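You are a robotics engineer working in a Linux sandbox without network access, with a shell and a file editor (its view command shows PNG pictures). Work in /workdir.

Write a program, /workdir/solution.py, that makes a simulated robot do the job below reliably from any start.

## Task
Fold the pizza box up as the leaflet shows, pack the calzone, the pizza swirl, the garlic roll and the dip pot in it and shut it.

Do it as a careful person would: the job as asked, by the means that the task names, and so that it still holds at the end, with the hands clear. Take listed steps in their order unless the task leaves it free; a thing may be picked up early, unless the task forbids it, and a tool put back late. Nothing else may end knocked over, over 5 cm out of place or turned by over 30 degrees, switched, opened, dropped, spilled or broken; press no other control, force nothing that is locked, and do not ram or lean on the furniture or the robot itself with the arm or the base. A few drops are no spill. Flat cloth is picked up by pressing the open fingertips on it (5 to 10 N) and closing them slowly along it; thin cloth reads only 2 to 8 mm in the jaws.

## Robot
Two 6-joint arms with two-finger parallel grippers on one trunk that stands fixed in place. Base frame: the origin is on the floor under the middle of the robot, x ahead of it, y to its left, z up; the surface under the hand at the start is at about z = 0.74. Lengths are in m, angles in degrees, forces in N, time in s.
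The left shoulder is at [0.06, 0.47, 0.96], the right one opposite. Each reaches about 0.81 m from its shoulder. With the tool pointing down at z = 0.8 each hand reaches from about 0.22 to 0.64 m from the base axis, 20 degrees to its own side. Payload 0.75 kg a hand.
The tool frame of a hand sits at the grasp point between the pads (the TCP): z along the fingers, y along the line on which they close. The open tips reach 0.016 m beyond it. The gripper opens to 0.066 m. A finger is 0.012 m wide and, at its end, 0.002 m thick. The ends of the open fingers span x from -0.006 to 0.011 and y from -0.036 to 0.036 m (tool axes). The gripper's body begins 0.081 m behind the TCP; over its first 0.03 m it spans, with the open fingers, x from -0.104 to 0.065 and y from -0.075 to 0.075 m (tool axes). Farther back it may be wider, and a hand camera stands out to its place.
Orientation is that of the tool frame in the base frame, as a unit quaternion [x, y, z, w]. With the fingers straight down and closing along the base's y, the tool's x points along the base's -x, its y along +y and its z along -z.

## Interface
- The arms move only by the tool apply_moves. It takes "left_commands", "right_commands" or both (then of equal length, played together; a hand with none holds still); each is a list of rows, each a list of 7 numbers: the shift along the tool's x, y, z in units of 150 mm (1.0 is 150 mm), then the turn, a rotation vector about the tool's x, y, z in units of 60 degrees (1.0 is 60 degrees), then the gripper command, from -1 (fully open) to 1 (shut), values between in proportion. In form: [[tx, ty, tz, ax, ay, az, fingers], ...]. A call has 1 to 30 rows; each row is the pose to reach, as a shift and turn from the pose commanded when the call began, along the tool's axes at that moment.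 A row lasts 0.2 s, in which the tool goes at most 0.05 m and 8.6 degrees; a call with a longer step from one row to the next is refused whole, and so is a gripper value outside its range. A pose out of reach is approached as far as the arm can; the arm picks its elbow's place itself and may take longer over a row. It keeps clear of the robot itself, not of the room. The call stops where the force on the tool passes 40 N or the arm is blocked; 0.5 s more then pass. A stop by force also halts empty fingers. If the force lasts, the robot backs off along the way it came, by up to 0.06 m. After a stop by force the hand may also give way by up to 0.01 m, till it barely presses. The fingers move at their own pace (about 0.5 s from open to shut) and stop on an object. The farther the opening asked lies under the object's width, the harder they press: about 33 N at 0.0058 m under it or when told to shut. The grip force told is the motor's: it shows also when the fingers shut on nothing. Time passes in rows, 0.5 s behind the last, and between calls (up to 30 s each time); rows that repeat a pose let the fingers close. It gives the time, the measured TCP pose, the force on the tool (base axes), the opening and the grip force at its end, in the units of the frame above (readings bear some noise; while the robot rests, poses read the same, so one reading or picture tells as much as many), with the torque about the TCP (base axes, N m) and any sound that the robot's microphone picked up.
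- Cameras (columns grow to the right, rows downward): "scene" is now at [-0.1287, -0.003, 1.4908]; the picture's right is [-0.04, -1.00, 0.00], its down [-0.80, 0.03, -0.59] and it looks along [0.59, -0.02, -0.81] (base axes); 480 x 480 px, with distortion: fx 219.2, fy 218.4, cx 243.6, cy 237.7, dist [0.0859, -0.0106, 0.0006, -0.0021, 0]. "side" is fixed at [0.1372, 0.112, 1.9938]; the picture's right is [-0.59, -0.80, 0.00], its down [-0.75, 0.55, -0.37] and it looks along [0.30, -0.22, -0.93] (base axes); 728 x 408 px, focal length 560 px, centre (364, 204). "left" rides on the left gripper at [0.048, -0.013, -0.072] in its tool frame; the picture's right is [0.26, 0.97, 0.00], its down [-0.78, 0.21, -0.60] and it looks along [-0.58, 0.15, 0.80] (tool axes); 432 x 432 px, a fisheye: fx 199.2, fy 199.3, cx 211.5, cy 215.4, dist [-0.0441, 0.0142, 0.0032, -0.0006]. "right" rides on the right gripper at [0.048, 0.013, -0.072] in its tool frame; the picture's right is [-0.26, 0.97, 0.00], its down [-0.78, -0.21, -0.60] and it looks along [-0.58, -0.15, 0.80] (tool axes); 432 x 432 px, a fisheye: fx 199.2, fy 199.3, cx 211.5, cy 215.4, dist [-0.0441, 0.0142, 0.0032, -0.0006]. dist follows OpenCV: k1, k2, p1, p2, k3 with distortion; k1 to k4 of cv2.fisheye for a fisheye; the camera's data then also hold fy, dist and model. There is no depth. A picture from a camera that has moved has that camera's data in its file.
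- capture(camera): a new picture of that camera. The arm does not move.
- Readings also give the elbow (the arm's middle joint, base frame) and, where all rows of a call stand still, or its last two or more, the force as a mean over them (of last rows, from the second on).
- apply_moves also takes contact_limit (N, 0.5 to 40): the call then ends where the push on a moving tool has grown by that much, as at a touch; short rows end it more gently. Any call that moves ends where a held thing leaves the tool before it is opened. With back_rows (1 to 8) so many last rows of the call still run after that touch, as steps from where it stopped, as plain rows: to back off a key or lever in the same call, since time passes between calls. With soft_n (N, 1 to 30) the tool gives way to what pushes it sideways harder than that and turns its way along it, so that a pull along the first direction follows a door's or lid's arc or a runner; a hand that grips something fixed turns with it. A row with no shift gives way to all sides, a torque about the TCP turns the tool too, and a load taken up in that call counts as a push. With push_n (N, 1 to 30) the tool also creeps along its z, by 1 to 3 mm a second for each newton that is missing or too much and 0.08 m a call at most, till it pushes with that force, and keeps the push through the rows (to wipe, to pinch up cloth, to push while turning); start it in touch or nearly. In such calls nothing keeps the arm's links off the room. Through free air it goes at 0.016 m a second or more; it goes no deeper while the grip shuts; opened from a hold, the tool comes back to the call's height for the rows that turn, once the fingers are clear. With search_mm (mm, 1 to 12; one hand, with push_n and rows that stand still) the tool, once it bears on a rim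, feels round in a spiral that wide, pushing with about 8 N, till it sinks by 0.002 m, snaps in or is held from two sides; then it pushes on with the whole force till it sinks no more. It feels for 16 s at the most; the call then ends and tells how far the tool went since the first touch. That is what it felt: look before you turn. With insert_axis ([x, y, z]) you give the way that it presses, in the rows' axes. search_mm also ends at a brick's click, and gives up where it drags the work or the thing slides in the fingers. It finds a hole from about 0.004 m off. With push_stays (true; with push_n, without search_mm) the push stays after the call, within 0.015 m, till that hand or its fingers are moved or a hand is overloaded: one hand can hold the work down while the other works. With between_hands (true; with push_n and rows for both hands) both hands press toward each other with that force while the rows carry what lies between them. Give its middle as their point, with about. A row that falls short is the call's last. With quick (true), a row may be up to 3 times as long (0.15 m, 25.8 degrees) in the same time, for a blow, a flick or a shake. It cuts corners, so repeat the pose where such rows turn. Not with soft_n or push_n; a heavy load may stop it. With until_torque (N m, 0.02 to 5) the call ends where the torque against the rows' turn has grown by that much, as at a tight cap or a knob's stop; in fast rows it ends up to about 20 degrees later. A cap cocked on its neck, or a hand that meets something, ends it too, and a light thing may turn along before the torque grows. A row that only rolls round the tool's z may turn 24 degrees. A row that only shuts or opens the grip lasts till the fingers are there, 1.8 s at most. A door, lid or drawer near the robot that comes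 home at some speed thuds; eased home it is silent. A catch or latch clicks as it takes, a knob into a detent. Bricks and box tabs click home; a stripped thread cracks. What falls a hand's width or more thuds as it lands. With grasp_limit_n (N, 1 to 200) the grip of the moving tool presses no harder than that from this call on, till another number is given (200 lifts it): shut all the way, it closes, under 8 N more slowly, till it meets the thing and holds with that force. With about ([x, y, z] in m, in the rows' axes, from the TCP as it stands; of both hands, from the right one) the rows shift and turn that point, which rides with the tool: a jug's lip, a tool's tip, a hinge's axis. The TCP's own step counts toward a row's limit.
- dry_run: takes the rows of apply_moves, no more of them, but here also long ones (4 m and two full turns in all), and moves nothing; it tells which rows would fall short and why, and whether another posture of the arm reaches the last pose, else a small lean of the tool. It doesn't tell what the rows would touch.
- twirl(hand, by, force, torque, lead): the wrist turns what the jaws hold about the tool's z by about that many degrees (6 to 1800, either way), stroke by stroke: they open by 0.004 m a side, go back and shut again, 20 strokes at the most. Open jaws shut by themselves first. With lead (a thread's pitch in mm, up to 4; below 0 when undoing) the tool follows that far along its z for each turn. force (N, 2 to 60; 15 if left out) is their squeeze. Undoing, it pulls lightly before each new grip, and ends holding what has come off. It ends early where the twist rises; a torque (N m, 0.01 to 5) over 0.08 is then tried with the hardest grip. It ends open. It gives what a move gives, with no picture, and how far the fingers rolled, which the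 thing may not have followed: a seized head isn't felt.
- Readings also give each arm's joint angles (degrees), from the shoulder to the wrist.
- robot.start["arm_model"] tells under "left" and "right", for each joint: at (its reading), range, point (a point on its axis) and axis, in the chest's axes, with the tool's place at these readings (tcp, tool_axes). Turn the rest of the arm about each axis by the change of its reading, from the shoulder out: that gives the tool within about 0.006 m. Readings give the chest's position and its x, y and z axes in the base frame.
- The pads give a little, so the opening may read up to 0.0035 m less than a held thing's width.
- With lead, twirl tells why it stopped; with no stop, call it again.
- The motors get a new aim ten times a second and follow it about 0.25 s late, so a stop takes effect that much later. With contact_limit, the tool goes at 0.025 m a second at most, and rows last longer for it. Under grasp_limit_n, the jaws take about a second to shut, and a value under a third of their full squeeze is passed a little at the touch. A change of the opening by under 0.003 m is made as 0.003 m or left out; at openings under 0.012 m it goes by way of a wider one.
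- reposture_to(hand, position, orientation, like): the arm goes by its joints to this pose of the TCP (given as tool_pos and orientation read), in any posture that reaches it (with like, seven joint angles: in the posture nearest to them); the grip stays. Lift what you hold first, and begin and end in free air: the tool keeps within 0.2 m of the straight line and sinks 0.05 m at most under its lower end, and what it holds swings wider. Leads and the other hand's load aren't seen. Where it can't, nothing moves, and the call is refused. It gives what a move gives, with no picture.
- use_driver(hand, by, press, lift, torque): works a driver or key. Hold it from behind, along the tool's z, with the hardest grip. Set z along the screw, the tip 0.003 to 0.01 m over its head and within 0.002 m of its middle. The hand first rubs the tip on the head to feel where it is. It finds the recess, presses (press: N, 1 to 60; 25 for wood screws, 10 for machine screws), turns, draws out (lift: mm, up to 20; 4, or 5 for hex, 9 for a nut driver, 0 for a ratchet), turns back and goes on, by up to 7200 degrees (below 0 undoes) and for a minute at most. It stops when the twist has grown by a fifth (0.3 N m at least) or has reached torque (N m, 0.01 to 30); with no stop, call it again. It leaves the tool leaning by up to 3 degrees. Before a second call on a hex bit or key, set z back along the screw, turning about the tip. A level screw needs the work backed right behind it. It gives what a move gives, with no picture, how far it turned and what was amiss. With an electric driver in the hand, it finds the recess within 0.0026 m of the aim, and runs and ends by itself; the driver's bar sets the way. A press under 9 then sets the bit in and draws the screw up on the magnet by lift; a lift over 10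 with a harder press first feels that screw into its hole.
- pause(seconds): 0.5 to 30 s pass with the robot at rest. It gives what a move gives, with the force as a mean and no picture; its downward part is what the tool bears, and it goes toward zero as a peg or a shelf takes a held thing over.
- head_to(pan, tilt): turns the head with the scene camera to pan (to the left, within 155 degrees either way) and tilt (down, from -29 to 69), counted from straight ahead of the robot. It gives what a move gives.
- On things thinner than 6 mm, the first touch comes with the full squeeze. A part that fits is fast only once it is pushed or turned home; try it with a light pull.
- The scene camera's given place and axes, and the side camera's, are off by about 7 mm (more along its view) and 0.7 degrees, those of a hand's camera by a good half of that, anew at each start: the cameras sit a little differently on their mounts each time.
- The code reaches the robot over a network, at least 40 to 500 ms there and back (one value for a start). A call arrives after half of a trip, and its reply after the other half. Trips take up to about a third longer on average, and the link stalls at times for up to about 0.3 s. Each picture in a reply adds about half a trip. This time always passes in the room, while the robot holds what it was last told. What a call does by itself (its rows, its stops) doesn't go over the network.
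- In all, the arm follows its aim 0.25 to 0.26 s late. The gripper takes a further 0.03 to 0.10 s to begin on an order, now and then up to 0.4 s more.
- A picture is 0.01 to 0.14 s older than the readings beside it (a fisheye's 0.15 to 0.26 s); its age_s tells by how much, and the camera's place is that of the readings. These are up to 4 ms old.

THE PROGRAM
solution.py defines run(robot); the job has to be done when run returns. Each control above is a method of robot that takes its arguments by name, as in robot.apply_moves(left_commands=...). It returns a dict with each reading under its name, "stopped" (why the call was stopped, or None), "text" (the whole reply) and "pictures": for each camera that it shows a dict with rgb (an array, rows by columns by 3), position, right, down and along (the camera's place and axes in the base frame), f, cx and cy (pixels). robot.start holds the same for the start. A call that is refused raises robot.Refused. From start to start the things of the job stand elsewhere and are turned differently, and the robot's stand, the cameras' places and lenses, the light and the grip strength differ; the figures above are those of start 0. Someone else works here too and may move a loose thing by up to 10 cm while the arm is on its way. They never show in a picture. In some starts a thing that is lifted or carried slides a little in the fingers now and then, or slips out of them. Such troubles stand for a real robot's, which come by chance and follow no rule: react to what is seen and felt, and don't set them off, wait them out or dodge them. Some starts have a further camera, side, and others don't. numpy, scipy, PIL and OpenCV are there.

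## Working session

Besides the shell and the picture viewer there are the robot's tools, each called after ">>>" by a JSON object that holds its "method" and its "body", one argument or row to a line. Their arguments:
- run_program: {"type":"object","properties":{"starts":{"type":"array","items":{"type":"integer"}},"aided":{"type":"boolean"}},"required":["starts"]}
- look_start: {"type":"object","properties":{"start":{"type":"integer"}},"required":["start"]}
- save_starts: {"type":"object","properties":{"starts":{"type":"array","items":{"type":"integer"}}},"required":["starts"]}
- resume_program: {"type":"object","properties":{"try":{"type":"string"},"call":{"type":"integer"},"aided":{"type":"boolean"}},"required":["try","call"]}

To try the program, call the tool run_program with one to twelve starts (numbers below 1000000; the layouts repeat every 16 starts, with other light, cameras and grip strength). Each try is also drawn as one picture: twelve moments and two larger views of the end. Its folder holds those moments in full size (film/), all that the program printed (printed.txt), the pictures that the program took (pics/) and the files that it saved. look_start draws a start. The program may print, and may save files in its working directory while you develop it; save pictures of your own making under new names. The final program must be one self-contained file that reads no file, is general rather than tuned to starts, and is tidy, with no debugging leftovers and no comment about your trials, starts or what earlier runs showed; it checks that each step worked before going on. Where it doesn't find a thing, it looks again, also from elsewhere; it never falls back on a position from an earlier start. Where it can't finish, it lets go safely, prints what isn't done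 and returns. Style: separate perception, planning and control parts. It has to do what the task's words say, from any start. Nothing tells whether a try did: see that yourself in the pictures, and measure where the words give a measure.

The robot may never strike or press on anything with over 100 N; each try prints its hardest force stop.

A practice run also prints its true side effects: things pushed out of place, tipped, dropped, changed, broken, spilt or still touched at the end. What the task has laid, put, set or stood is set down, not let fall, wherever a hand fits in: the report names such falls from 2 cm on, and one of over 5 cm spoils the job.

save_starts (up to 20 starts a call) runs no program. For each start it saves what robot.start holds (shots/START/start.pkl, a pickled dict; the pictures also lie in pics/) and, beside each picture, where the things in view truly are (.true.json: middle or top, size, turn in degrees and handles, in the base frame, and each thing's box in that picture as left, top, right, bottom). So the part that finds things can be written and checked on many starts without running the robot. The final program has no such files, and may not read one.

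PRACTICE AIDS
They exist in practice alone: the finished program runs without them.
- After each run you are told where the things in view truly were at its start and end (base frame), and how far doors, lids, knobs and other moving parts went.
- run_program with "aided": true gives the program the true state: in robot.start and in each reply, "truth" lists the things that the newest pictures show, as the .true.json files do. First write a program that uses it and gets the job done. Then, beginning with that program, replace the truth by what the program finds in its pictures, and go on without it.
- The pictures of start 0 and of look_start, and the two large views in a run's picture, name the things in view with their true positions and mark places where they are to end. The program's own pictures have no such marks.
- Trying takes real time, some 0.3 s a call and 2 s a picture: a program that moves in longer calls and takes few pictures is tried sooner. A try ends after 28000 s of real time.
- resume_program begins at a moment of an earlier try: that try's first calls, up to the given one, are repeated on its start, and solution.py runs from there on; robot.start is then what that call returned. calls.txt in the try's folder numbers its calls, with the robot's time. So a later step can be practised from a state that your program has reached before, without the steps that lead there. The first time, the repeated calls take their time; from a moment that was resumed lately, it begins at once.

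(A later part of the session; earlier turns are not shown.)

```bash
cd /workdir; cat src/job.py
```

```text
from control import *

# ---------------------------------------------------------------------------
# Control: moving about, looking, and shifting the box
# ---------------------------------------------------------------------------


class Workplace:
    """The two arms, what is known of the room and the box, and the moves that every step needs."""

    def __init__(self, robot):
        self.robot = robot
        self.arms = self.left, self.right = Arm(robot, "left"), Arm(robot, "right")
        self.box = self.room = self.planner = self.eye = None
        self.food, self.filled = {}, False
        self.doubts, self.misses = {}, 0

    def parking(self, arm):
        return Aim.tip_at(np.array([330, 490 * np.sign(arm.shoulder[1]), TABLE + 280]), DOWN, OPEN)

    def scene(self):
        picture = self.robot.capture(camera="scene")["pictures"]["scene"]
        return View(picture, self.eye or stated_frame(picture))

    def discover(self):
        """Find the blank and the room with the scene camera."""
        for pan, tilt in ((-12, 54), (0, 48), (-25, 58)):
            self.robot.head_to(pan=pan, tilt=tilt)
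            self.eye = None
            view = self.scene()
            self.box = find_blank(view)
            count, share = support(self.box, [view])
            if count > 150 and share > 0.6:
                self.room = survey(view, self.box)
                self.planner = Planner(self.room, [arm.shoulder for arm in self.arms])
                return view
        raise Failure("the flat box is not in sight")

    def prepare(self):
        """Survey the table, and calibrate the arms and the cameras on the flat blank."""
        for arm in self.arms:
            self.park(arm)
        for _ in range(3):
            self.discover()
            shots = []
            for arm in self.arms:
                shots.append([])
                for aim in calibration_poses(arm, self.box, self.room):
                    self.travel(arm, aim)
                    arm.learn()
                    shots[-1].append(arm.shoot())
                self.park(arm)
            view = self.scene()
            if norm(find_blank(view).place - self.box.place) > 4:
                continue
            fits, blank, agreeing = calibrate(shots, self.box)
            if agreeing >= 0.7:
                for arm, fit in zip(self.arms, fits):
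                    arm.calibrate(*fit)
                view.frame = blank.frame @ self.box.frame.inverse() @ view.frame
                resect(view, blank, [10] * 3 + [0.7] * 3)
                self.box, self.eye = blank, view.frame
                self.room = self.planner.room = survey(view, blank)
                return
        raise Failure("the cameras' pictures of the blank do not agree")

    def travel(self, arm, aim):
        """Fly to an aim, by way of higher points where the direct way is not clear."""
        def raised(end, height):
            return end.shifted(Z * max(0, TABLE + height - end.frame.p[2])).opened(aim.width)

        needed, best = min(25, self.planner.headroom([arm.aim, aim], self.box).min() - 5), (-np.inf, None)
        routes = [[]] + [[raised(arm.aim, height), raised(aim, height)] for height in (140, 210, 290)]
        for route in routes + [[route[0], self.parking(arm).opened(aim.width), route[1]] for route in routes[1:]]:
            path, angles = [], [arm.wanted]
            for point in route + [aim]:
                leg = arm.flight(point, angles[-1])
                if leg is None:
                    break
                path, angles = path + leg[0], angles + leg[1]
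            else:
                best = max(best, (self.planner.headroom(path, self.box).min(), (path, angles[1:])), key=lambda way: way[0])
                if best[0] >= needed:
                    break
        if best[0] < min(needed, 0):
            raise Failure(f"the {arm.name} arm has no clear way to {np.round(aim.frame.p)}")
        arm.play(*best[1], 0)
        arm.realign()

    def park(self, arm):
        if self.planner is None:
            arm.fly(self.parking(arm))
        elif norm(arm.aim.frame.p - self.parking(arm).frame.p) > 30:
            self.travel(arm, self.parking(arm))

    def withdraw(self, arm):
        """Let go of whatever the hand holds or presses, and back out along the fingers."""
        arm.engaged = False
        if norm(arm.aim.frame.p - self.parking(arm).frame.p) < 30:
            return
        squeezing = 1 < arm.width < 20 or arm.width > arm.aim.width + 2
        arm.restart(arm.aim.width, arm.commanded)
        with suppress(Failure):
            arm.move(arm.aim.opened(min(OPEN, arm.width + 16 * squeezing)), hold=3)
        for way in ([arm.aim.backed(30), arm.aim.backed(60).shifted(Z * 30)], [arm.aim.shifted(Z * 70)]):
            with suppress(Failure):
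                return arm.move(*way)

    def clear(self):
        """Both hands off the work and out of the scene camera's way."""
        for arm in self.arms:
            self.withdraw(arm)
        for arm in self.arms:
            with suppress(Failure):
                self.park(arm)

    def look(self, views):
        """Update the box from pictures. Where it is not in them, doubt the creases seen last, find it from the head and fail."""
        least = 0.62 - 0.04 * min(self.misses, 3)
        found = track(self.box, views, False, least) or track(self.box, views, True, least)
        if found is None:
            self.clear()
            self.box, self.misses = self.box.loosened(self.doubts | self.box.unsure), self.misses + 1
            self.box = self.box.at((track(self.box, [self.scene()], wide=True) or self.box).place)
            raise Failure("the box is not where it was")
        self.box, self.doubts, self.misses = found, self.box.unsure or self.doubts, 0

    def make_way(self, arm):
        for other in self.arms:
            if other is not arm and not other.engaged:
                self.park(other)

    def inspect(self, name):
        """See from above how far a crease is folded, if that is not known."""
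        if name in self.box.unsure:
            self.make_way(self.right)
            views = []
            for aim in overviews(self.right, self.box, name):
                self.travel(self.right, aim)
                views.append(self.right.view())
            self.look(views)

    def approach(self, arm, kind, name=None, work=None, hover=lambda plan: plan.hover()):
        """Get the box to a place that suits a manoeuvre and the hand over it; the manoeuvre, from a fresh look."""
        work = [(kind, name)] if work is None else work
        for enough in (12, 6, 0, -10, -15):
            self.station(work)
            self.make_way(arm)
            self.travel(arm, hover(self.planner.manoeuvre(kind, name, self.box)))
            arm.learn()
            before = self.box
            self.look([arm.view()])
            if norm((self.box.place - before.place) * [1, 1, 3]) < 45 and self.better_place(work, enough) is None:
                return self.planner.manoeuvre(kind, name, self.box)
        raise Failure("the box does not stay where it is needed")

    def handle(self, goal):
        """The raised side by which the box is best taken to a place, or None."""
        ends = np.array([self.box.place, goal.place])
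        margins = {name: self.planner.margins(Straddle, name, self.box, ends).min(1).max()
                   for name in SIDES if self.box.angles[name] > 65}
        return max(margins, key=margins.get) if max(margins.values(), default=-np.inf) > -10 else None

    def better_place(self, work, enough=12, held=False):
        """The box at a place that suits the work clearly better than its own, unless that leaves enough margin.

        A box that cannot be held by a side is not turned, nor moved at all once there is food in it.
        """
        margin = self.planner.rate(work, self.box, self.box.place[None])[0] if work else np.inf
        if margin < enough - 15 * self.filled:
            goal, best = self.planner.best_place(work, self.box)
            if not held and self.handle(goal) is None:
                if self.filled:
                    return None
                goal, best = self.planner.best_place(work, self.box, may_turn=False)
            if best > margin + (3 if held else 7) and norm((goal.place - self.box.place) * [1, 1, 3]) > 10:
                return goal
        return None

    def station(self, work):
        """Move the box if the work cannot well be done where it is."""
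        goal = self.better_place(work)
        if goal is None:
            return
        self.unhold()
        side = self.handle(goal)
        if side:
            self.approach(self.right, Straddle, side, work=[])
            self.carry(self.planner.manoeuvre(Straddle, side, self.box, goal), goal)
            self.right.move(self.right.aim.shifted(-Z * 3))
            self.unpinch()
        else:
            self.slide(self.approach(self.right, Slide, work=[]), goal)

    def carry(self, grip, goal):
        """Take the box by a side and draw it to a place."""
        self.pinch(grip, 20, 0)
        self.right.reach(self.right.aim.shifted(Z * 3), type(grip)(goal, grip.option, grip.name).gripping(90, 20).shifted(Z * 3))
        self.box = goal

    def slide(self, plan, goal):
        """Drag the box to a place, going on by as much as the hand stays behind."""
        arm, press = self.right, -Z * 21
        arm.reach(plan.aim().shifted(Z * 8))
        arm.move(plan.aim(), plan.aim().pushing(press), step=3, hold=3)
        hold, place = arm.frame.inverse() @ plan.box.frame, goal.place
        for _ in range(3):
            arm.move(Slide(goal.at(place), 0).aim().pushing(press), step=8, swing=3, hold=2)
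            self.box = self.box.at(Box(arm.frame @ hold).place)
            place = place + goal.place - self.box.place
        there = Slide(self.box, 0).aim()
        arm.move(there.pushing(press), there, there.shifted(Z * 5), there.shifted(Z * 100))

    def pinch(self, grip, depth, lean):
        """Take a raised flap between the right hand's fingers, whose squeeze brings it in line with them."""
        arm, before, angle = self.right, self.box, self.box.angles[grip.name]

        def around(angle, inner=0.0, outer=0.0):
            width = CARD + depth * sin(abs(90 + lean - angle)) + inner + outer
            aim = grip.on_flap(angle, grip.length - depth, lean, width, -1)
            return aim.shifted(-inner * grip.outer * aim.frame.R[:, 1])

        wide, shut = around(angle, 10, 10 + 0.4 * max(0, 90 - angle)), around(angle).opened(0)
        self.box = before.loosened({grip.name: (1, 106)})
        arm.reach(wide.backed(depth + 15))
        arm.reach(wide, step=12)
        arm.move(around(angle, 5, 5), shut, shut, shut, around(90 + lean).opened(0), step=5, hold=2, grasp_limit_n=200)
        if arm.sensed("finger_force") < 15:
            arm.grip(14, 3)
            arm.grip(0, 5)
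        self.check_pinch()
        self.box, arm.engaged = before, True

    def check_pinch(self):
        if not 0.8 < self.right.width < 7:
            raise Failure("the right hand does not hold the card")

    def unpinch(self):
        self.right.move(self.right.aim.opened(24), hold=4)
        self.right.move(self.right.aim.backed(60))
        self.right.engaged = False

    def hold(self, aim, press):
        """Keep the box in place with the left hand's shut fingers."""
        self.travel(self.left, aim.shifted(Z * 80))
        self.left.reach(aim.shifted(Z * 8))
        self.left.move(aim, aim.pushing(-Z * press), step=3, hold=2)
        self.left.engaged = True

    def unhold(self):
        if self.left.engaged:
            self.left.move(self.left.aim.shifted(Z * 3), self.left.aim.shifted(Z * 80))
            self.left.engaged = False


# ---------------------------------------------------------------------------
# Control: the steps of the job
# ---------------------------------------------------------------------------

FRONT = {"front wall": (0, 99), "curl": (0, 96)}
LID = {"back wall": (0, 96), "lid": (0, 96), "flap": (-30, 120)}
LID_OPEN = {"back wall": (21, 66), "lid": (-15, 39)}
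LID_AJAR = {"back wall": (24, 96), "lid": (2, 98), "flap": (53, 98)}


class Job(Workplace):
    """Each step looks at what is there, does what is still missing and looks again."""

    def span(self, plan, angle):
        """Set the inner fingertip down firmly and close the outer one on the flap's edge; the pivot's place and the press.

        A flat flap is first nudged up, as far as its crease's friction keeps it, for a deeper hold.
        """
        arm, reach, flat = self.right, plan.reach(angle), isinstance(plan, Prise)
        inside = min(20, OPEN - 3.5 - reach)
        width, floor = min(reach + inside + 5, OPEN), reach - 8 if angle < 24 else 14
        level, share = (-atan2(CARD, width), 0.3) if flat else (-1.5, 0)
        arm.reach(plan.standing(inside, level, width, 12 + plan.length * sin(angle)))
        arm.reach(plan.standing(inside, level, width, 6), step=10)
        arm.move(plan.standing(inside, level, width), plan.standing(inside, level, width, -1, -Z * 22, share), step=3, hold=3)
        force = -Z * 22 * np.clip(27 / max(arm.force[2], 1), 0.9, 1.6)
        if flat:
            arm.move(replace(plan.standing(inside, level, width, -1, force, share), width=floor), hold=5, grasp_limit_n=9)
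            arm.move(replace(plan.standing(inside, level + 2, arm.width, -1, force), width=floor), swing=1)
            arm.move(replace(plan.standing(inside, level + 2.3, arm.width, -1, force), width=width), hold=3)
            arm.move(plan.standing(inside, level, width, -1, force, share), hold=2)
            force += Z * min(0, arm.contact_force()[2] - 21)
        arm.move(replace(plan.standing(inside, level, width, -1, force, share), width=floor), hold=5, grasp_limit_n=min(plan.GRIP, 11))
        return min(inside, -plan.crease.inverse()(arm.tip(-plan.outer))[0]), force

    def lever(self, plan):
        """With the inner fingertip as the pivot, draw the flap's edge up on the outer one.

        The grip eases off as the hand leans, so that the pivot does not slide. An upright hand gives way to any twist.
        """
        arm, angle = self.right, self.box.angles[plan.name]
        self.box = self.box.loosened({plan.name: (0, min(angle + 54, 100))})
        inside, force = self.span(plan, angle)
        width, floor, push, twist = arm.width, arm.aim.width, plan.crease.R[:, 0] * plan.PUSH, 0.0
        force -= push / 2
        with suppress(Failure):
            for lean in plan.LEANS:
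                grip = min(plan.GRIP, float(np.interp(lean, [-1, 2, 5, 13, 18, 24, 30], [11, 16, 19, 19, 14, 8, 7])))
                stance = plan.standing(inside, lean, width, -1, force).twisting(twist)
                arm.move(replace(stance, width=floor), swing=2, hold=0, grasp_limit_n=grip)
                excess = arm.contact_force() - push - Z * np.interp(lean, [11, 30], [plan.PRESS, 16])
                force += np.clip([0.4 * excess[0], 0.4 * excess[1], max(excess[2], norm(arm.force) - 33)], -8, 8)
< truncated lines 308-429 >
...   self.travel(arm, plan.behind(wall - 10, 48).backed(70))
            arm.reach(plan.behind(wall - 10, 48).backed(20))
            self.push_front(plan, wall - 10, 48)
            for key in plan.AGAIN:
                arm.move(plan.aim(*key).pushing(-Z * 12 * (key[1] > 90)), step=6, swing=3, hold=3, grasp_limit_n=200)
            return 17
        before, under = plan.entry()
        arm.reach(before.shifted(Z * 80), before)
        arm.move(under, step=8)
        for key in plan.KEYS:
            if key[0] > min(wall + 3, 74):
                arm.move(plan.aim(*key), step=6, swing=3, grasp_limit_n=200)
                arm.settle(1, 2.5)
        return 35

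    def squeeze(self, plan, width):
        """Close the inner wall up, then draw it down and ease the grip, so that the tabs sink into their slots."""
        arm = self.left
        arm.move(plan.around(width), step=5)
        arm.settle(3, 2.5)
        shut = plan.around(9).opened(0)
        arm.move(plan.around((width + 9) / 2), shut.pushing(-Z * 4), step=3, hold=8, grasp_limit_n=200)
        for _ in range(4):
            if arm.width > 9.5:
                arm.wait(5)
        arm.move(shut.shifted(-Z * 2).pushing(-Z * 16), hold=15)
        arm.move(shut.shifted(-Z * 2).pushing(-Z * 8), hold=20, grasp_limit_n=8)
        self.unpinch()
        if arm.width < 13:
            self.seat_tabs(plan)
        arm.move(arm.aim.opened(30 if self.tabs_home() else OPEN), hold=4, grasp_limit_n=200)
        arm.move(arm.aim.shifted(Z * 100))

    def seat_tabs(self, plan):
        """Press the rolled wall down square, and harder still until both tabs have clicked."""
        arm, seat = self.right, plan.on_top()
        self.box = self.box.loosened(FRONT)
        self.travel(arm, plan.hover())
        arm.reach(seat.shifted(Z * 25), seat.shifted(Z * 10))
        for press in (12, 20, 27, 33):
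            if (press < 25 or not self.tabs_home()) and norm(arm.force) < 32 and arm.tip()[2] > TABLE + 42:
                arm.move(seat.pushing(-Z * press), step=4, hold=8)
        arm.move(seat, seat.shifted(Z * 25), plan.hover(), step=15)

    def tabs_home(self):
        return self.left.clicks + self.right.clicks >= 2

    def fold_front(self):
        """Raise the front wall, roll the inner wall over the ears and press its tabs home."""
        left, right = self.arms
        self.unhold()
        for _ in range(9):
            if self.tabs_home():
                self.box, self.doubts = self.box.folded(front_wall=90, wall_top=87, inner_wall=92), {}
                return
            self.inspect("front wall")
            if min(self.box.angles["front wall"], self.box.angle("curl")) > 80:
                self.seat_tabs(Seat(self.box, 0))
                continue
            kind = Scoop if self.box.angles["front wall"] < 33 else RollOver
            work = [(kind, None)]
            grip = self.approach(right, Handle, "near side", work if self.better_place([(Handle, "near side")]) else [])
            self.carry(grip, self.better_place(work, Planner.AMPLE, held=True) or self.box)
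            held = Handle(self.box).held()
            overhangs = self.room.support(held.frame(fingertip())) < 8
            right.move(held, held.shifted(-Z * 3) if overhangs else held.pushing(-Z * 8), hold=2)
            self.check_pinch()
            plan = self.approach(left, kind, work=[])
            self.box = self.box.loosened(FRONT)
            if kind is Scoop:
                self.scoop(plan, held)
            else:
                self.squeeze(Seat(self.box, 0), self.roll_over(plan))
        raise Failure("the front wall's tabs do not click home")

    def approach_lid(self, kind, name, work):
        """With the left hand holding the base down, get the right one ready for a manoeuvre on the lid."""
        unsure = self.box.unsure
        self.station(work)
        if not self.left.engaged:
            self.hold(self.approach(self.left, kind, name, work, lambda plan: plan.hold().shifted(Z * 120)).hold(), 12)
        self.box = self.box.loosened(unsure)
        return self.approach(self.right, kind, name, [])

    def swing_lid(self, plan):
        """Take the lid by its flap and lead it through the keys of a manoeuvre."""
        keys = [plan.start()] + plan.KEYS[1:]
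        self.pinch(Straddle(self.box, 0, "flap"), plan.DEPTH, keys[0][2] - 90)
        self.box = self.box.folded(back_wall=42, lid=14).loosened(LID)
        for before, key in zip(keys, keys[1:]):
            self.right.move(*[plan.aim(*step[:3]) for step in np.linspace(before, key, 9)[1:]])
            self.check_pinch()
            if key[3]:
                self.right.wait(key[3])
        flap = keys[-1][2]
        self.box = self.box.folded(flap=flap, **dict.fromkeys(EARS[:2], 90)).loosened(LID_OPEN | {"flap": (flap - 21, flap + 24)})
        self.unpinch()

    def raise_lid(self):
        """Crease the back wall and the lid, so that the lid stands open."""
        for _ in range(3):
            if "lid" in self.box.unsure:
                self.travel(self.right, LidLift(self.box, 0).hover())
                self.look([self.right.view(), self.scene()])
            if self.box.raised() > 40 and self.box.angles["flap"] < 25:
                return
            if self.box.raised() < 12:
                self.prise("flap")
            self.swing_lid(self.approach_lid(LidLift, None, [(LidLift, None)]))
        raise Failure("the lid does not stay up")

    def fold_wing(self, name):
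        """Roll a wing of the raised lid far enough in for it to spring back square."""
        arm, work = self.right, [(Wing, other) for other in WINGS[WINGS.index(name):]] + [(FlapFold, None)]
        for enough in (84, 84, 80, 76):
            plan = self.approach_lid(Wing, name, work)
            start = self.box.angles[name]
            if start >= enough:
                return
            self.box = self.box.loosened(LID_OPEN | {name: (start - 12, 106)})
            arm.reach(plan.aim(start, 46).backed(45))
            arm.reach(plan.aim(start, 46), step=12)
            arm.move(plan.aim(start, 0), hold=5, grasp_limit_n=200)
            self.check_pinch()
            arm.move(*[plan.aim(angle, 0) for angle in np.linspace(start, plan.GOAL, 25)[1:]], swing=8)
            arm.wait(30)
            arm.move(*[plan.aim(angle, 0) for angle in np.linspace(plan.GOAL, 88, 10)[1:]], swing=8)
            self.box = self.box.folded(**{name: 88}).loosened({name: (55, 106)})
            self.unpinch()
        raise Failure(f"the {name} does not stay turned in")

    def fold_flap(self):
        for enough in (62, 62, 55):
            plan = self.approach_lid(FlapFold, None, [(FlapFold, None)])
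            if self.box.angles["flap"] >= enough:
                self.unhold()
                return self.park(self.right)
            self.swing_lid(plan)
        raise Failure("the flap does not stay turned in")

    def see_food(self, view, middle, reach):
        """Update where the food lies; the pieces that the view shows."""
        seen = find_foods(view, self.room, middle, reach, self.food)
        self.food |= seen
        return seen

    def seek(self, food):
        """Look for a piece of food from above the board, the box and the table round them."""
        board, box = self.room.board_frame, self.box.frame
        for point in (board([-60, 0, 0]), board([70, 0, 0]), (board.p + box.p) / 2, box([0, 40, 0]),
                      board([-150, 0, 0]), board([170, 0, 0]), board([0, 90, 0]), board([100, -130, 0])):
            self.travel(self.left, lookout(self.left, point))
            if food in self.see_food(self.left.view(), point, 190):
                return
        raise Failure(f"the {food} is not in sight")

    def in_box(self, food):
        return np.abs(self.box.frame.inverse()(self.food[food].p)[:2]).max() < 80

    def lies_ready(self, food, plan):
        """Whether a piece of food is seen right under the open fingers."""
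        seen = find_foods(self.left.view(), self.room, plan.place.p, 60, {food: plan.place})
        return food in seen and norm(seen[food].p - plan.place.p) < 12

    def go_over(self, food):
        """Bring the left fingers just over a piece of food that is seen to stay where it is; the way to take it."""
        arm = self.left
        for attempt in range(6):
            if food not in self.food:
                self.seek(food)
            before = self.food[food]
            self.travel(arm, self.planner.picking(food, self.food, self.box).hover())
            arm.learn()
            if food not in self.see_food(arm.view(), before.p, 130):
                self.seek(food)
            if norm(self.food[food].p - before.p) < 15:
                plan = self.planner.picking(food, self.food, self.box)
                self.travel(arm, plan.hover())
                arm.reach(plan.aim().backed(35))
                if attempt > 2 or self.lies_ready(food, plan):
                    return plan
                arm.move(plan.hover())
        raise Failure(f"the {food} does not stay where it is seen")

    def carry_food(self, plan, goal):
        """Take a piece of food to a goal, or else put it back; whether it was in the fingers all the way."""
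        arm = self.left
        arm.reach(plan.aim(), step=12)
        arm.grip(0, 9, grasp_limit_n=4)
        if not self.loaded():
            return self.release()
        try:
            arm.move(plan.aim().shifted(Z * (TABLE + 67 - plan.place.p[2])).opened(0), step=15)
            return self.set_down(goal)
        except Failure:
            self.set_down(plan.aim())
            raise

    def loaded(self):
        return self.left.width > 25

    def set_down(self, goal):
        arm = self.left
        if self.loaded():
            self.travel(arm, goal.shifted(Z * 63).opened(0))
        if self.loaded():
            arm.reach(goal.shifted(Z * 11).opened(0), step=15)
            arm.reach(goal.opened(0), step=6)
        return self.release()

    def release(self):
        """Open the left hand a little and raise it; whether it held anything."""
        arm, held = self.left, self.loaded()
        arm.grip(min(arm.width + 11, OPEN) if held else 50)
        arm.move(arm.aim.shifted(Z * 25), arm.aim.shifted(Z * 80), step=15)
        return held

    def pack(self, food):
        """Bring a piece of food to its slot; one that lies off its slot in the box is moved if the fingers fit round it."""
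        for attempt in range(6):
            slots = self.approach(self.left, Packing, work=[(Packing, None), (Closing, None)])
            self.see_food(self.left.view(), self.box.frame.p, 110)
            if food not in self.food:
                self.seek(food)
            if self.in_box(food) and (attempt > 3 or norm(self.food[food].p - slots.slot(food).p) < 22
                                      or self.planner.picking(food, self.food, self.box).margin < 0):
                return
            plan = self.go_over(food)
            del self.food[food]
            self.filled = True
            if self.carry_food(plan, slots.aim(food, plan.hold)):
                self.food[food] = slots.slot(food)
        raise Failure(f"the {food} does not get into the box")

    def shut(self):
        for _ in range(4):
            if "lid" not in self.box.unsure:
                self.close_lid()
            self.clear()
            self.box = self.box.folded(back_wall=88, lid=92, flap=87).loosened(LID_AJAR)
            self.look([self.scene()])
            if self.box.raised() > 173:
                return
        raise Failure("the lid does not stay shut")

    def close_lid(self):
        """Push the lid over, tuck its flap in behind the front wall and press it home."""
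        left, right = self.arms
        plan = self.approach(left, Closing)
        wall, lid = self.box.angles["back wall"], self.box.angles["lid"]
        forward = self.box.frame.R[:, 1]
        self.hold(plan.hold(), 12)
        self.box = self.box.loosened(LID_AJAR)
        way = [plan.on_lid(angle, lid) for angle in np.linspace(wall, 90, 9)]
        self.travel(right, way[0].shifted(-forward * 70 + Z * 40))
        right.reach(way[0].shifted(-forward * 40))
        right.move(*way, *[plan.on_lid(90, angle) for angle in np.linspace(lid, 45, 5)[1:]])
        left.move(left.aim.shifted(Z * 4), left.aim.shifted(forward * 60 + Z * 60))
        left.engaged = False
        right.move(*[plan.on_lid(90, angle) for angle in (52, 60, 68)])
        right.rest()
        self.box = self.box.folded(back_wall=90, lid=67, flap=74).loosened({"lid": (55, 79), "flap": (53, 98)})
        left.reach(plan.corner(69, 74, 8, 62).shifted(forward * 40 + Z * 70))
        self.look([left.view()])
        plan, self.box = Closing(self.box, 0), self.box.loosened(LID_AJAR)
        corner = plan.corner(self.box.angles["lid"] + 2, 74, 8, 62)
        left.reach(corner.shifted(forward * 3 + Z * 15))
        left.reach(corner, step=6)
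        left.rest()
        right.move(right.aim.shifted(Z * 10 - forward * 10), plan.backstop(30, 40), plan.backstop(20))
        right.reach(plan.backstop(1), step=10)
        right.rest()
        for key in plan.TUCK:
            left.reach(plan.corner(*key), step=4, swing=3, hold=2)
        left.move(plan.corner(83, 90, 10, 45), plan.corner(84, 90, 8, 62), step=4, swing=3, hold=2)
        left.reach(plan.corner(90, 90, 8, 62), step=6, swing=3, hold=3)
        right.move(plan.backstop(25), plan.backstop(25, 100))
        left.move(left.aim.shifted(Z * 100))

    def steps(self):
        yield "survey the table", self.prepare
        for name in SIDES:
            yield f"fold up the {name}", partial(self.fold_up, name)
        for name in EARS:
            yield f"turn in the {name}", partial(self.turn_ear, name)
        yield "lock the front wall", self.fold_front
        yield "raise the lid", self.raise_lid
        for name in WINGS:
            yield f"turn in the {name}", partial(self.fold_wing, name)
        yield "turn in the flap", self.fold_flap
        for food in Packing.SLOTS:
            yield f"pack the {food}", partial(self.pack, food)
        yield "shut the lid", self.shut

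    def attempt(self, step, tries=4):
        """Do a step, clearing the hands and starting it again where it fails; the last trouble, or None."""
        for _ in range(tries):
            try:
                return step()
            except (Failure, self.robot.Refused) as error:
                trouble = error
            self.clear()
        return trouble


def run(robot):
    job = Job(robot)
    steps = list(job.steps())
    for number, (_, step) in enumerate(steps):
        trouble = job.attempt(step)
        if trouble:
            print(f"Stopped because {trouble}. Not done: {', '.join(label for label, _ in steps[number:])}.")
            return
    job.clear()
    print("The box is folded, packed and shut.")
```

```bash
cd /workdir; sed -n '300,432p' src/job.py
```

```text
        force -= push / 2
        with suppress(Failure):
            for lean in plan.LEANS:
                grip = min(plan.GRIP, float(np.interp(lean, [-1, 2, 5, 13, 18, 24, 30], [11, 16, 19, 19, 14, 8, 7])))
                stance = plan.standing(inside, lean, width, -1, force).twisting(twist)
                arm.move(replace(stance, width=floor), swing=2, hold=0, grasp_limit_n=grip)
                excess = arm.contact_force() - push - Z * np.interp(lean, [11, 30], [plan.PRESS, 16])
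                force += np.clip([0.4 * excess[0], 0.4 * excess[1], max(excess[2], norm(arm.force) - 33)], -8, 8)
                twist += 0.7 * (arm.sensed("torque") @ arm.frame.R[:, 2]) * (plan.option == 0)
                inside, width = inside - (width - arm.width) / 2, arm.width
                if width < floor + 1 or arm.sensed("finger_force") < 2 or abs(arm.wanted[4]) < plan.BEND + 2:
                    break
            else:
                arm.wait(3)
        clear, width = min(inside + 4, OPEN - 3 - plan.length), min(OPEN, max(width + 12, 40))
        with suppress(Failure):
            arm.move(plan.standing(inside, lean, arm.width, 0.5), plan.standing(clear, lean, width, 2), hold=2)
        way = [plan.standing(clear, lean, width, 10), plan.standing(clear, lean / 2, width, 22 + plan.length)]
        arm.move(*way if arm.solve(way) else [arm.aim.backed(30 + plan.length)], hold=0)

    def overfold(self, name):
        arm = self.right
        self.approach(arm, Straddle, name, [])
        goal = self.better_place([(Overfold, name)], Planner.AMPLE, held=True) or self.box
        plan = self.planner.manoeuvre(Overfold, name, goal)
        grip = Overfold(self.box, plan.option, name)
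        self.travel(arm, grip.hover())
        end = name.split()[0]
        nearby = {f"{end} front ear": (-60, 15), f"{end} back ear": (-60, 15), f"{end} wing": (0, 21)}
        self.box = self.box.loosened({name: (1, 106)} | nearby)
        self.pinch(grip, plan.DEPTH, -8)
        arm.move(plan.gripping(85, plan.DEPTH))
        self.box = self.box.at(goal.place)
        self.check_pinch()
        arm.move(*plan.way())
        arm.wait(30)
        arm.move(*plan.way()[::-1])
        self.box = self.box.folded(**{name: 88}).loosened({name: (61, 106)})
        self.unpinch()

    def prise(self, name):
        """Lever a flap up until the fingers can take it."""
        for enough in [52] * 9 + [44] * 5:
            self.inspect(name)
            if self.box.angles[name] >= enough:
                return
            self.lever(self.approach(self.right, Prise if self.box.angles[name] < 12 else Lever, name))
        raise Failure(f"the {name} does not come up")

    def fold_up(self, name):
        """Fold a side so that it stays upright."""
        for enough in (84, 84, 80, 76):
            self.prise(name)
            if self.box.angles[name] >= enough:
                return
            self.overfold(name)
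        raise Failure(f"the {name} does not stay upright")

    def turn_ear(self, name):
        """Turn an ear in, at a place that also suits the next ones as far as they can share one."""
        arm, work = self.right, [(Ear, other) for other in EARS[EARS.index(name):3] or [name]]
        self.inspect(name)
        for enough in (76, 76, 70, 65):
            self.station(work)
            anchor = Ear(self.box, 0, name).hold()
            if not self.left.engaged or norm(anchor.frame.p - self.left.aim.frame.p) > 25:
                self.unhold()
                self.hold(self.approach(self.left, Ear, name, work=work, hover=lambda plan: plan.hold().shifted(Z * 90)).hold(), 10)
            angle = self.box.angles[name]
            self.box = self.box.loosened({name: (angle - 12, angle + 12) if angle < 70 else (angle - 45, 111)})
            plan = self.approach(arm, Ear, name, [], lambda plan: self.ear_hover(plan, self.ear_roll(plan)))
            start, roll = self.box.angles[name], self.ear_roll(plan)
            if start >= enough:
                return
            twist, flip = roll % 180, roll - roll % 180
            self.travel(arm, self.ear_hover(plan, roll))
            self.box = self.box.loosened({name: (-60, max(start + 6, 60))})
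            arm.reach(plan.aim(start, 24, roll).shifted(Z * 24))
            arm.reach(plan.aim(start, 24, roll), step=12)
            arm.move(*[plan.aim(start + twist * s, 24 - 16 * s, roll - twist * s) for s in (0.25, 0.5, 0.75, 1)],
                     plan.aim(start + twist, 0, flip), hold=4, grasp_limit_n=200)
            self.check_pinch()
            self.box = self.box.loosened({name: (-60, 111)})
            arm.move(*[plan.aim(a, 0, flip, 2) for a in np.linspace(start + twist, plan.goal, 28)[1:]], swing=8)
            arm.wait(4)
            self.check_pinch()
            arm.move(*[plan.aim(a, 0, flip) for a in np.linspace(plan.goal, 84, 12)[1:]], swing=8)
            self.box = self.box.folded(**{name: 84})
            self.unpinch()
        raise Failure(f"the {name} does not stay turned in")

    def ear_hover(self, plan, roll):
        return plan.aim(self.box.angles[plan.name], 24, roll).shifted(Z * 85)

    def ear_roll(self, plan):
        """The way round, and the twist at the start, with which the wrist can follow an ear all the way."""
        arm, start = self.right, self.box.angles[plan.name]
        for roll in (0, 180, 15, 195, 30, 210):
            q = arm.posture(plan.aim(start, 0, roll).frame)
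            way = [plan.aim(a, 0, roll - roll % 180) for a in np.arange(start + roll % 180, plan.goal + 5, 10)]
            if q is not None and abs(q[5]) < 172 and arm.solve(way, q):
                return roll
        raise Failure(f"the wrist cannot follow the {plan.name}")

    def scoop(self, plan, held):
        """Crease the front wall, so that it stays off the table."""
        left, right = self.arms
        right.move(held.shifted(Z * plan.LIFT), step=12)
        self.check_pinch()
        before, under, onward = plan.way()
        left.reach(before.shifted(Z * 70), before, step=20)
        left.move(under, step=10)
        right.move(held, held.pushing(-Z * 8), step=10, hold=2)
        left.move(onward, step=8)
        self.push_front(plan, 50, 42)
        left.wait(6)
        left.move(plan.behind(65), plan.behind(40), plan.behind(40).backed(80), step=15)
        self.unpinch()

    def push_front(self, plan, start, tilt):
        for wall in np.linspace(start, 90, 4):
            self.left.move(plan.behind(wall, tilt), step=6)
            self.left.settle(1, 2.5)

    def roll_over(self, plan):
        """Roll the inner wall over the ears; the opening at which the left fingers then lie round both walls."""
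        arm, angles = self.left, self.box.angles
        wall = angles["front wall"]
        if angles["wall top"] + angles["inner wall"] > 55:
            self.travel(arm, plan.behind(wall - 10, 48).backed(70))
            arm.reach(plan.behind(wall - 10, 48).backed(20))
            self.push_front(plan, wall - 10, 48)
            for key in plan.AGAIN:
```

```bash
cd /workdir; grep "FAIL\|station\|STOP\|BAD\|done\|TEXT\|lever" runs/098_start149/detail.txt | cut -c1-260 | head -70
```

```text
68 t113 done survey the table
69 t113 station Prise [ 428.9 -158.2   -0.1] -> [ 400.  -193.    -0.1]
104 t167 lever from 83 fS 0>17>3 d -1 0 0
133 STOP stopped in row 2 (right hand): the force on the tool passed its limit at 40 N (the readings are from after the
135 t212 lever from 113 fS 3>20>5 d -8 -2 1
172 t266 lever from 144 fS 5>37>16 d -6 -1 0
202 t314 lever from 181 fS 16>48>24 d -12 0 -1
232 t364 lever from 211 fS 24>56>29 d -13 -2 0
260 t407 lever from 241 fS 29>107>55 d -3 1 0
289 t491 done fold up the far side
289 t491 station Prise [ 358.2 -192.7    2.2] -> [ 413. -193.    2.]
329 STOP stopped in row 2 (right hand): the force on the tool passed its limit at 40 N (the readings are from after the
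331 t546 lever from 308 nS 0>18>5 d 9 1 -0
360 STOP stopped in row 1 (right hand): the force on the tool passed its limit at 40 N (the readings are from after the
362 t591 lever from 340 nS 5>21>6 d 11 0 -1
396 t647 lever from 371 nS 6>40>18 d 5 1 -0
424 t694 lever from 405 nS 18>59>31 d 4 1 -0
454 t741 lever from 433 nS 31>115>66 d 1 1 -0
505 t897 done fold up the near side
505 t897 station Ear [ 442.1 -171.7   -0.8] -> [ 434. -247.   16.]
508 t903 look 1 at [ 438.  -174.    -1.5] moved [-4.1 -2.3 -0.7] err [ 6.7 40.5 -0.5] BAD
525 t930 station Ear [ 445.4 -279.7   16.5] -> [ 434. -247.   16.]
570 t1014 done turn in the near back ear
589 t1051 done turn in the far back ear
608 t1092 done turn in the near front ear
608 t1092 station Ear [ 431.8 -245.7   15.4] -> [ 374. -280.   -2.]
653 t1171 done turn in the far front ear
654 t1174 station Scoop [ 374.4 -286.1   -3.1] -> [ 386. -247.    8.]
756 TEXT heard: click, click
768 t1378 done lock the front wall
793 STOP stopped in row 2 (right hand): the force on the tool passed its limit at 40 N (the readings are from after the
795 t1416 lever from 772 FL -0>21>6 d 1 -2 -1
823 STOP stopped in row 1 (right hand): the force on the tool passed its limit at 53 N (the readings are from after the
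825 t1458 lever from 804 FL 6>23>7 d 2 11 -1
853 STOP stopped in row 2 (right hand): the force on the tool passed its limit at 41 N (the readings are from after the
855 t1501 lever from 834 FL 7>20>7 d 2 8 0
883 STOP stopped in row 1 (right hand): the force on the tool passed its limit at 40 N (the readings are from after the
885 t1546 lever from 864 FL 7>20>7 d 0 10 0
912 STOP stopped in row 1 (right hand): the force on the tool passed its limit at 40 N (the readings are from after the
914 t1593 lever from 894 FL 7>23>9 d -2 18 0
942 STOP stopped in row 2 (right hand): the force on the tool passed its limit at 40 N (the readings are from after the
944 t1636 lever from 923 FL 9>21>8 d 0 8 0
971 STOP stopped in row 2 (right hand): the force on the tool passed its limit at 40 N (the readings are from after the
973 t1677 lever from 953 FL 8>22>8 d -3 12 1
1002 STOP stopped in row 2 (right hand): the force on the tool passed its limit at 40 N (the readings are from after the
1004 t1726 lever from 982 FL 8>27>8 d 1 8 -1
1034 t1778 lever from 1013 FL 8>25>9 d 1 -2 1
1071 t1830 lever from 1043 FL 9>35>13 d 0 1 -1
1090 t1860 lever from 1080 FL 13>13>13 d -1 6 0
1109 t1890 lever from 1099 FL 13>14>14 d 0 7 0
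1115 t1904 station Lever [359.3 -47.9   2.1] -> [360. -86.   4.]
1155 t1966 lever from 1134 FL 14>63>33 d 0 -1 0
1184 t2008 lever from 1164 FL 33>125>67 d 1 -6 0
1184 t2008 FAIL raise the lid the flap does not come up ['raise_lid', 'prise'] nS=90 FW=89 nFE=90 nBE=84 WT=93 fS=90 IW=86 fFE=90 fBE=86 FL=67 box 357 -100 742 yaw 3 tilt 0
1193 t2026 station LidLift [362.5 -98.2   3.9] -> [ 347. -160.    8.]
1242 t2115 done raise the lid
1260 t2177 done turn in the far wing
1278 t2241 look 1 at [ 344.  -175.     6.9] moved [-4.5  1.  -0.4] err [ 7.  -8.9  0.2] BW 31(+16) LID 20(-15) nW 88(+9) BAD
1278 t2241 done turn in the near wing
1299 t2292 done turn in the flap
1299 t2292 station Packing [ 350.  -172.5    8.9] -> [340. -87.   8.]
1353 t2381 done pack the calzone
1385 t2426 done pack the pizza swirl
1418 t2472 done pack the garlic roll
1449 t2515 done pack the dip pot
1511 t2607 done shut the lid
```

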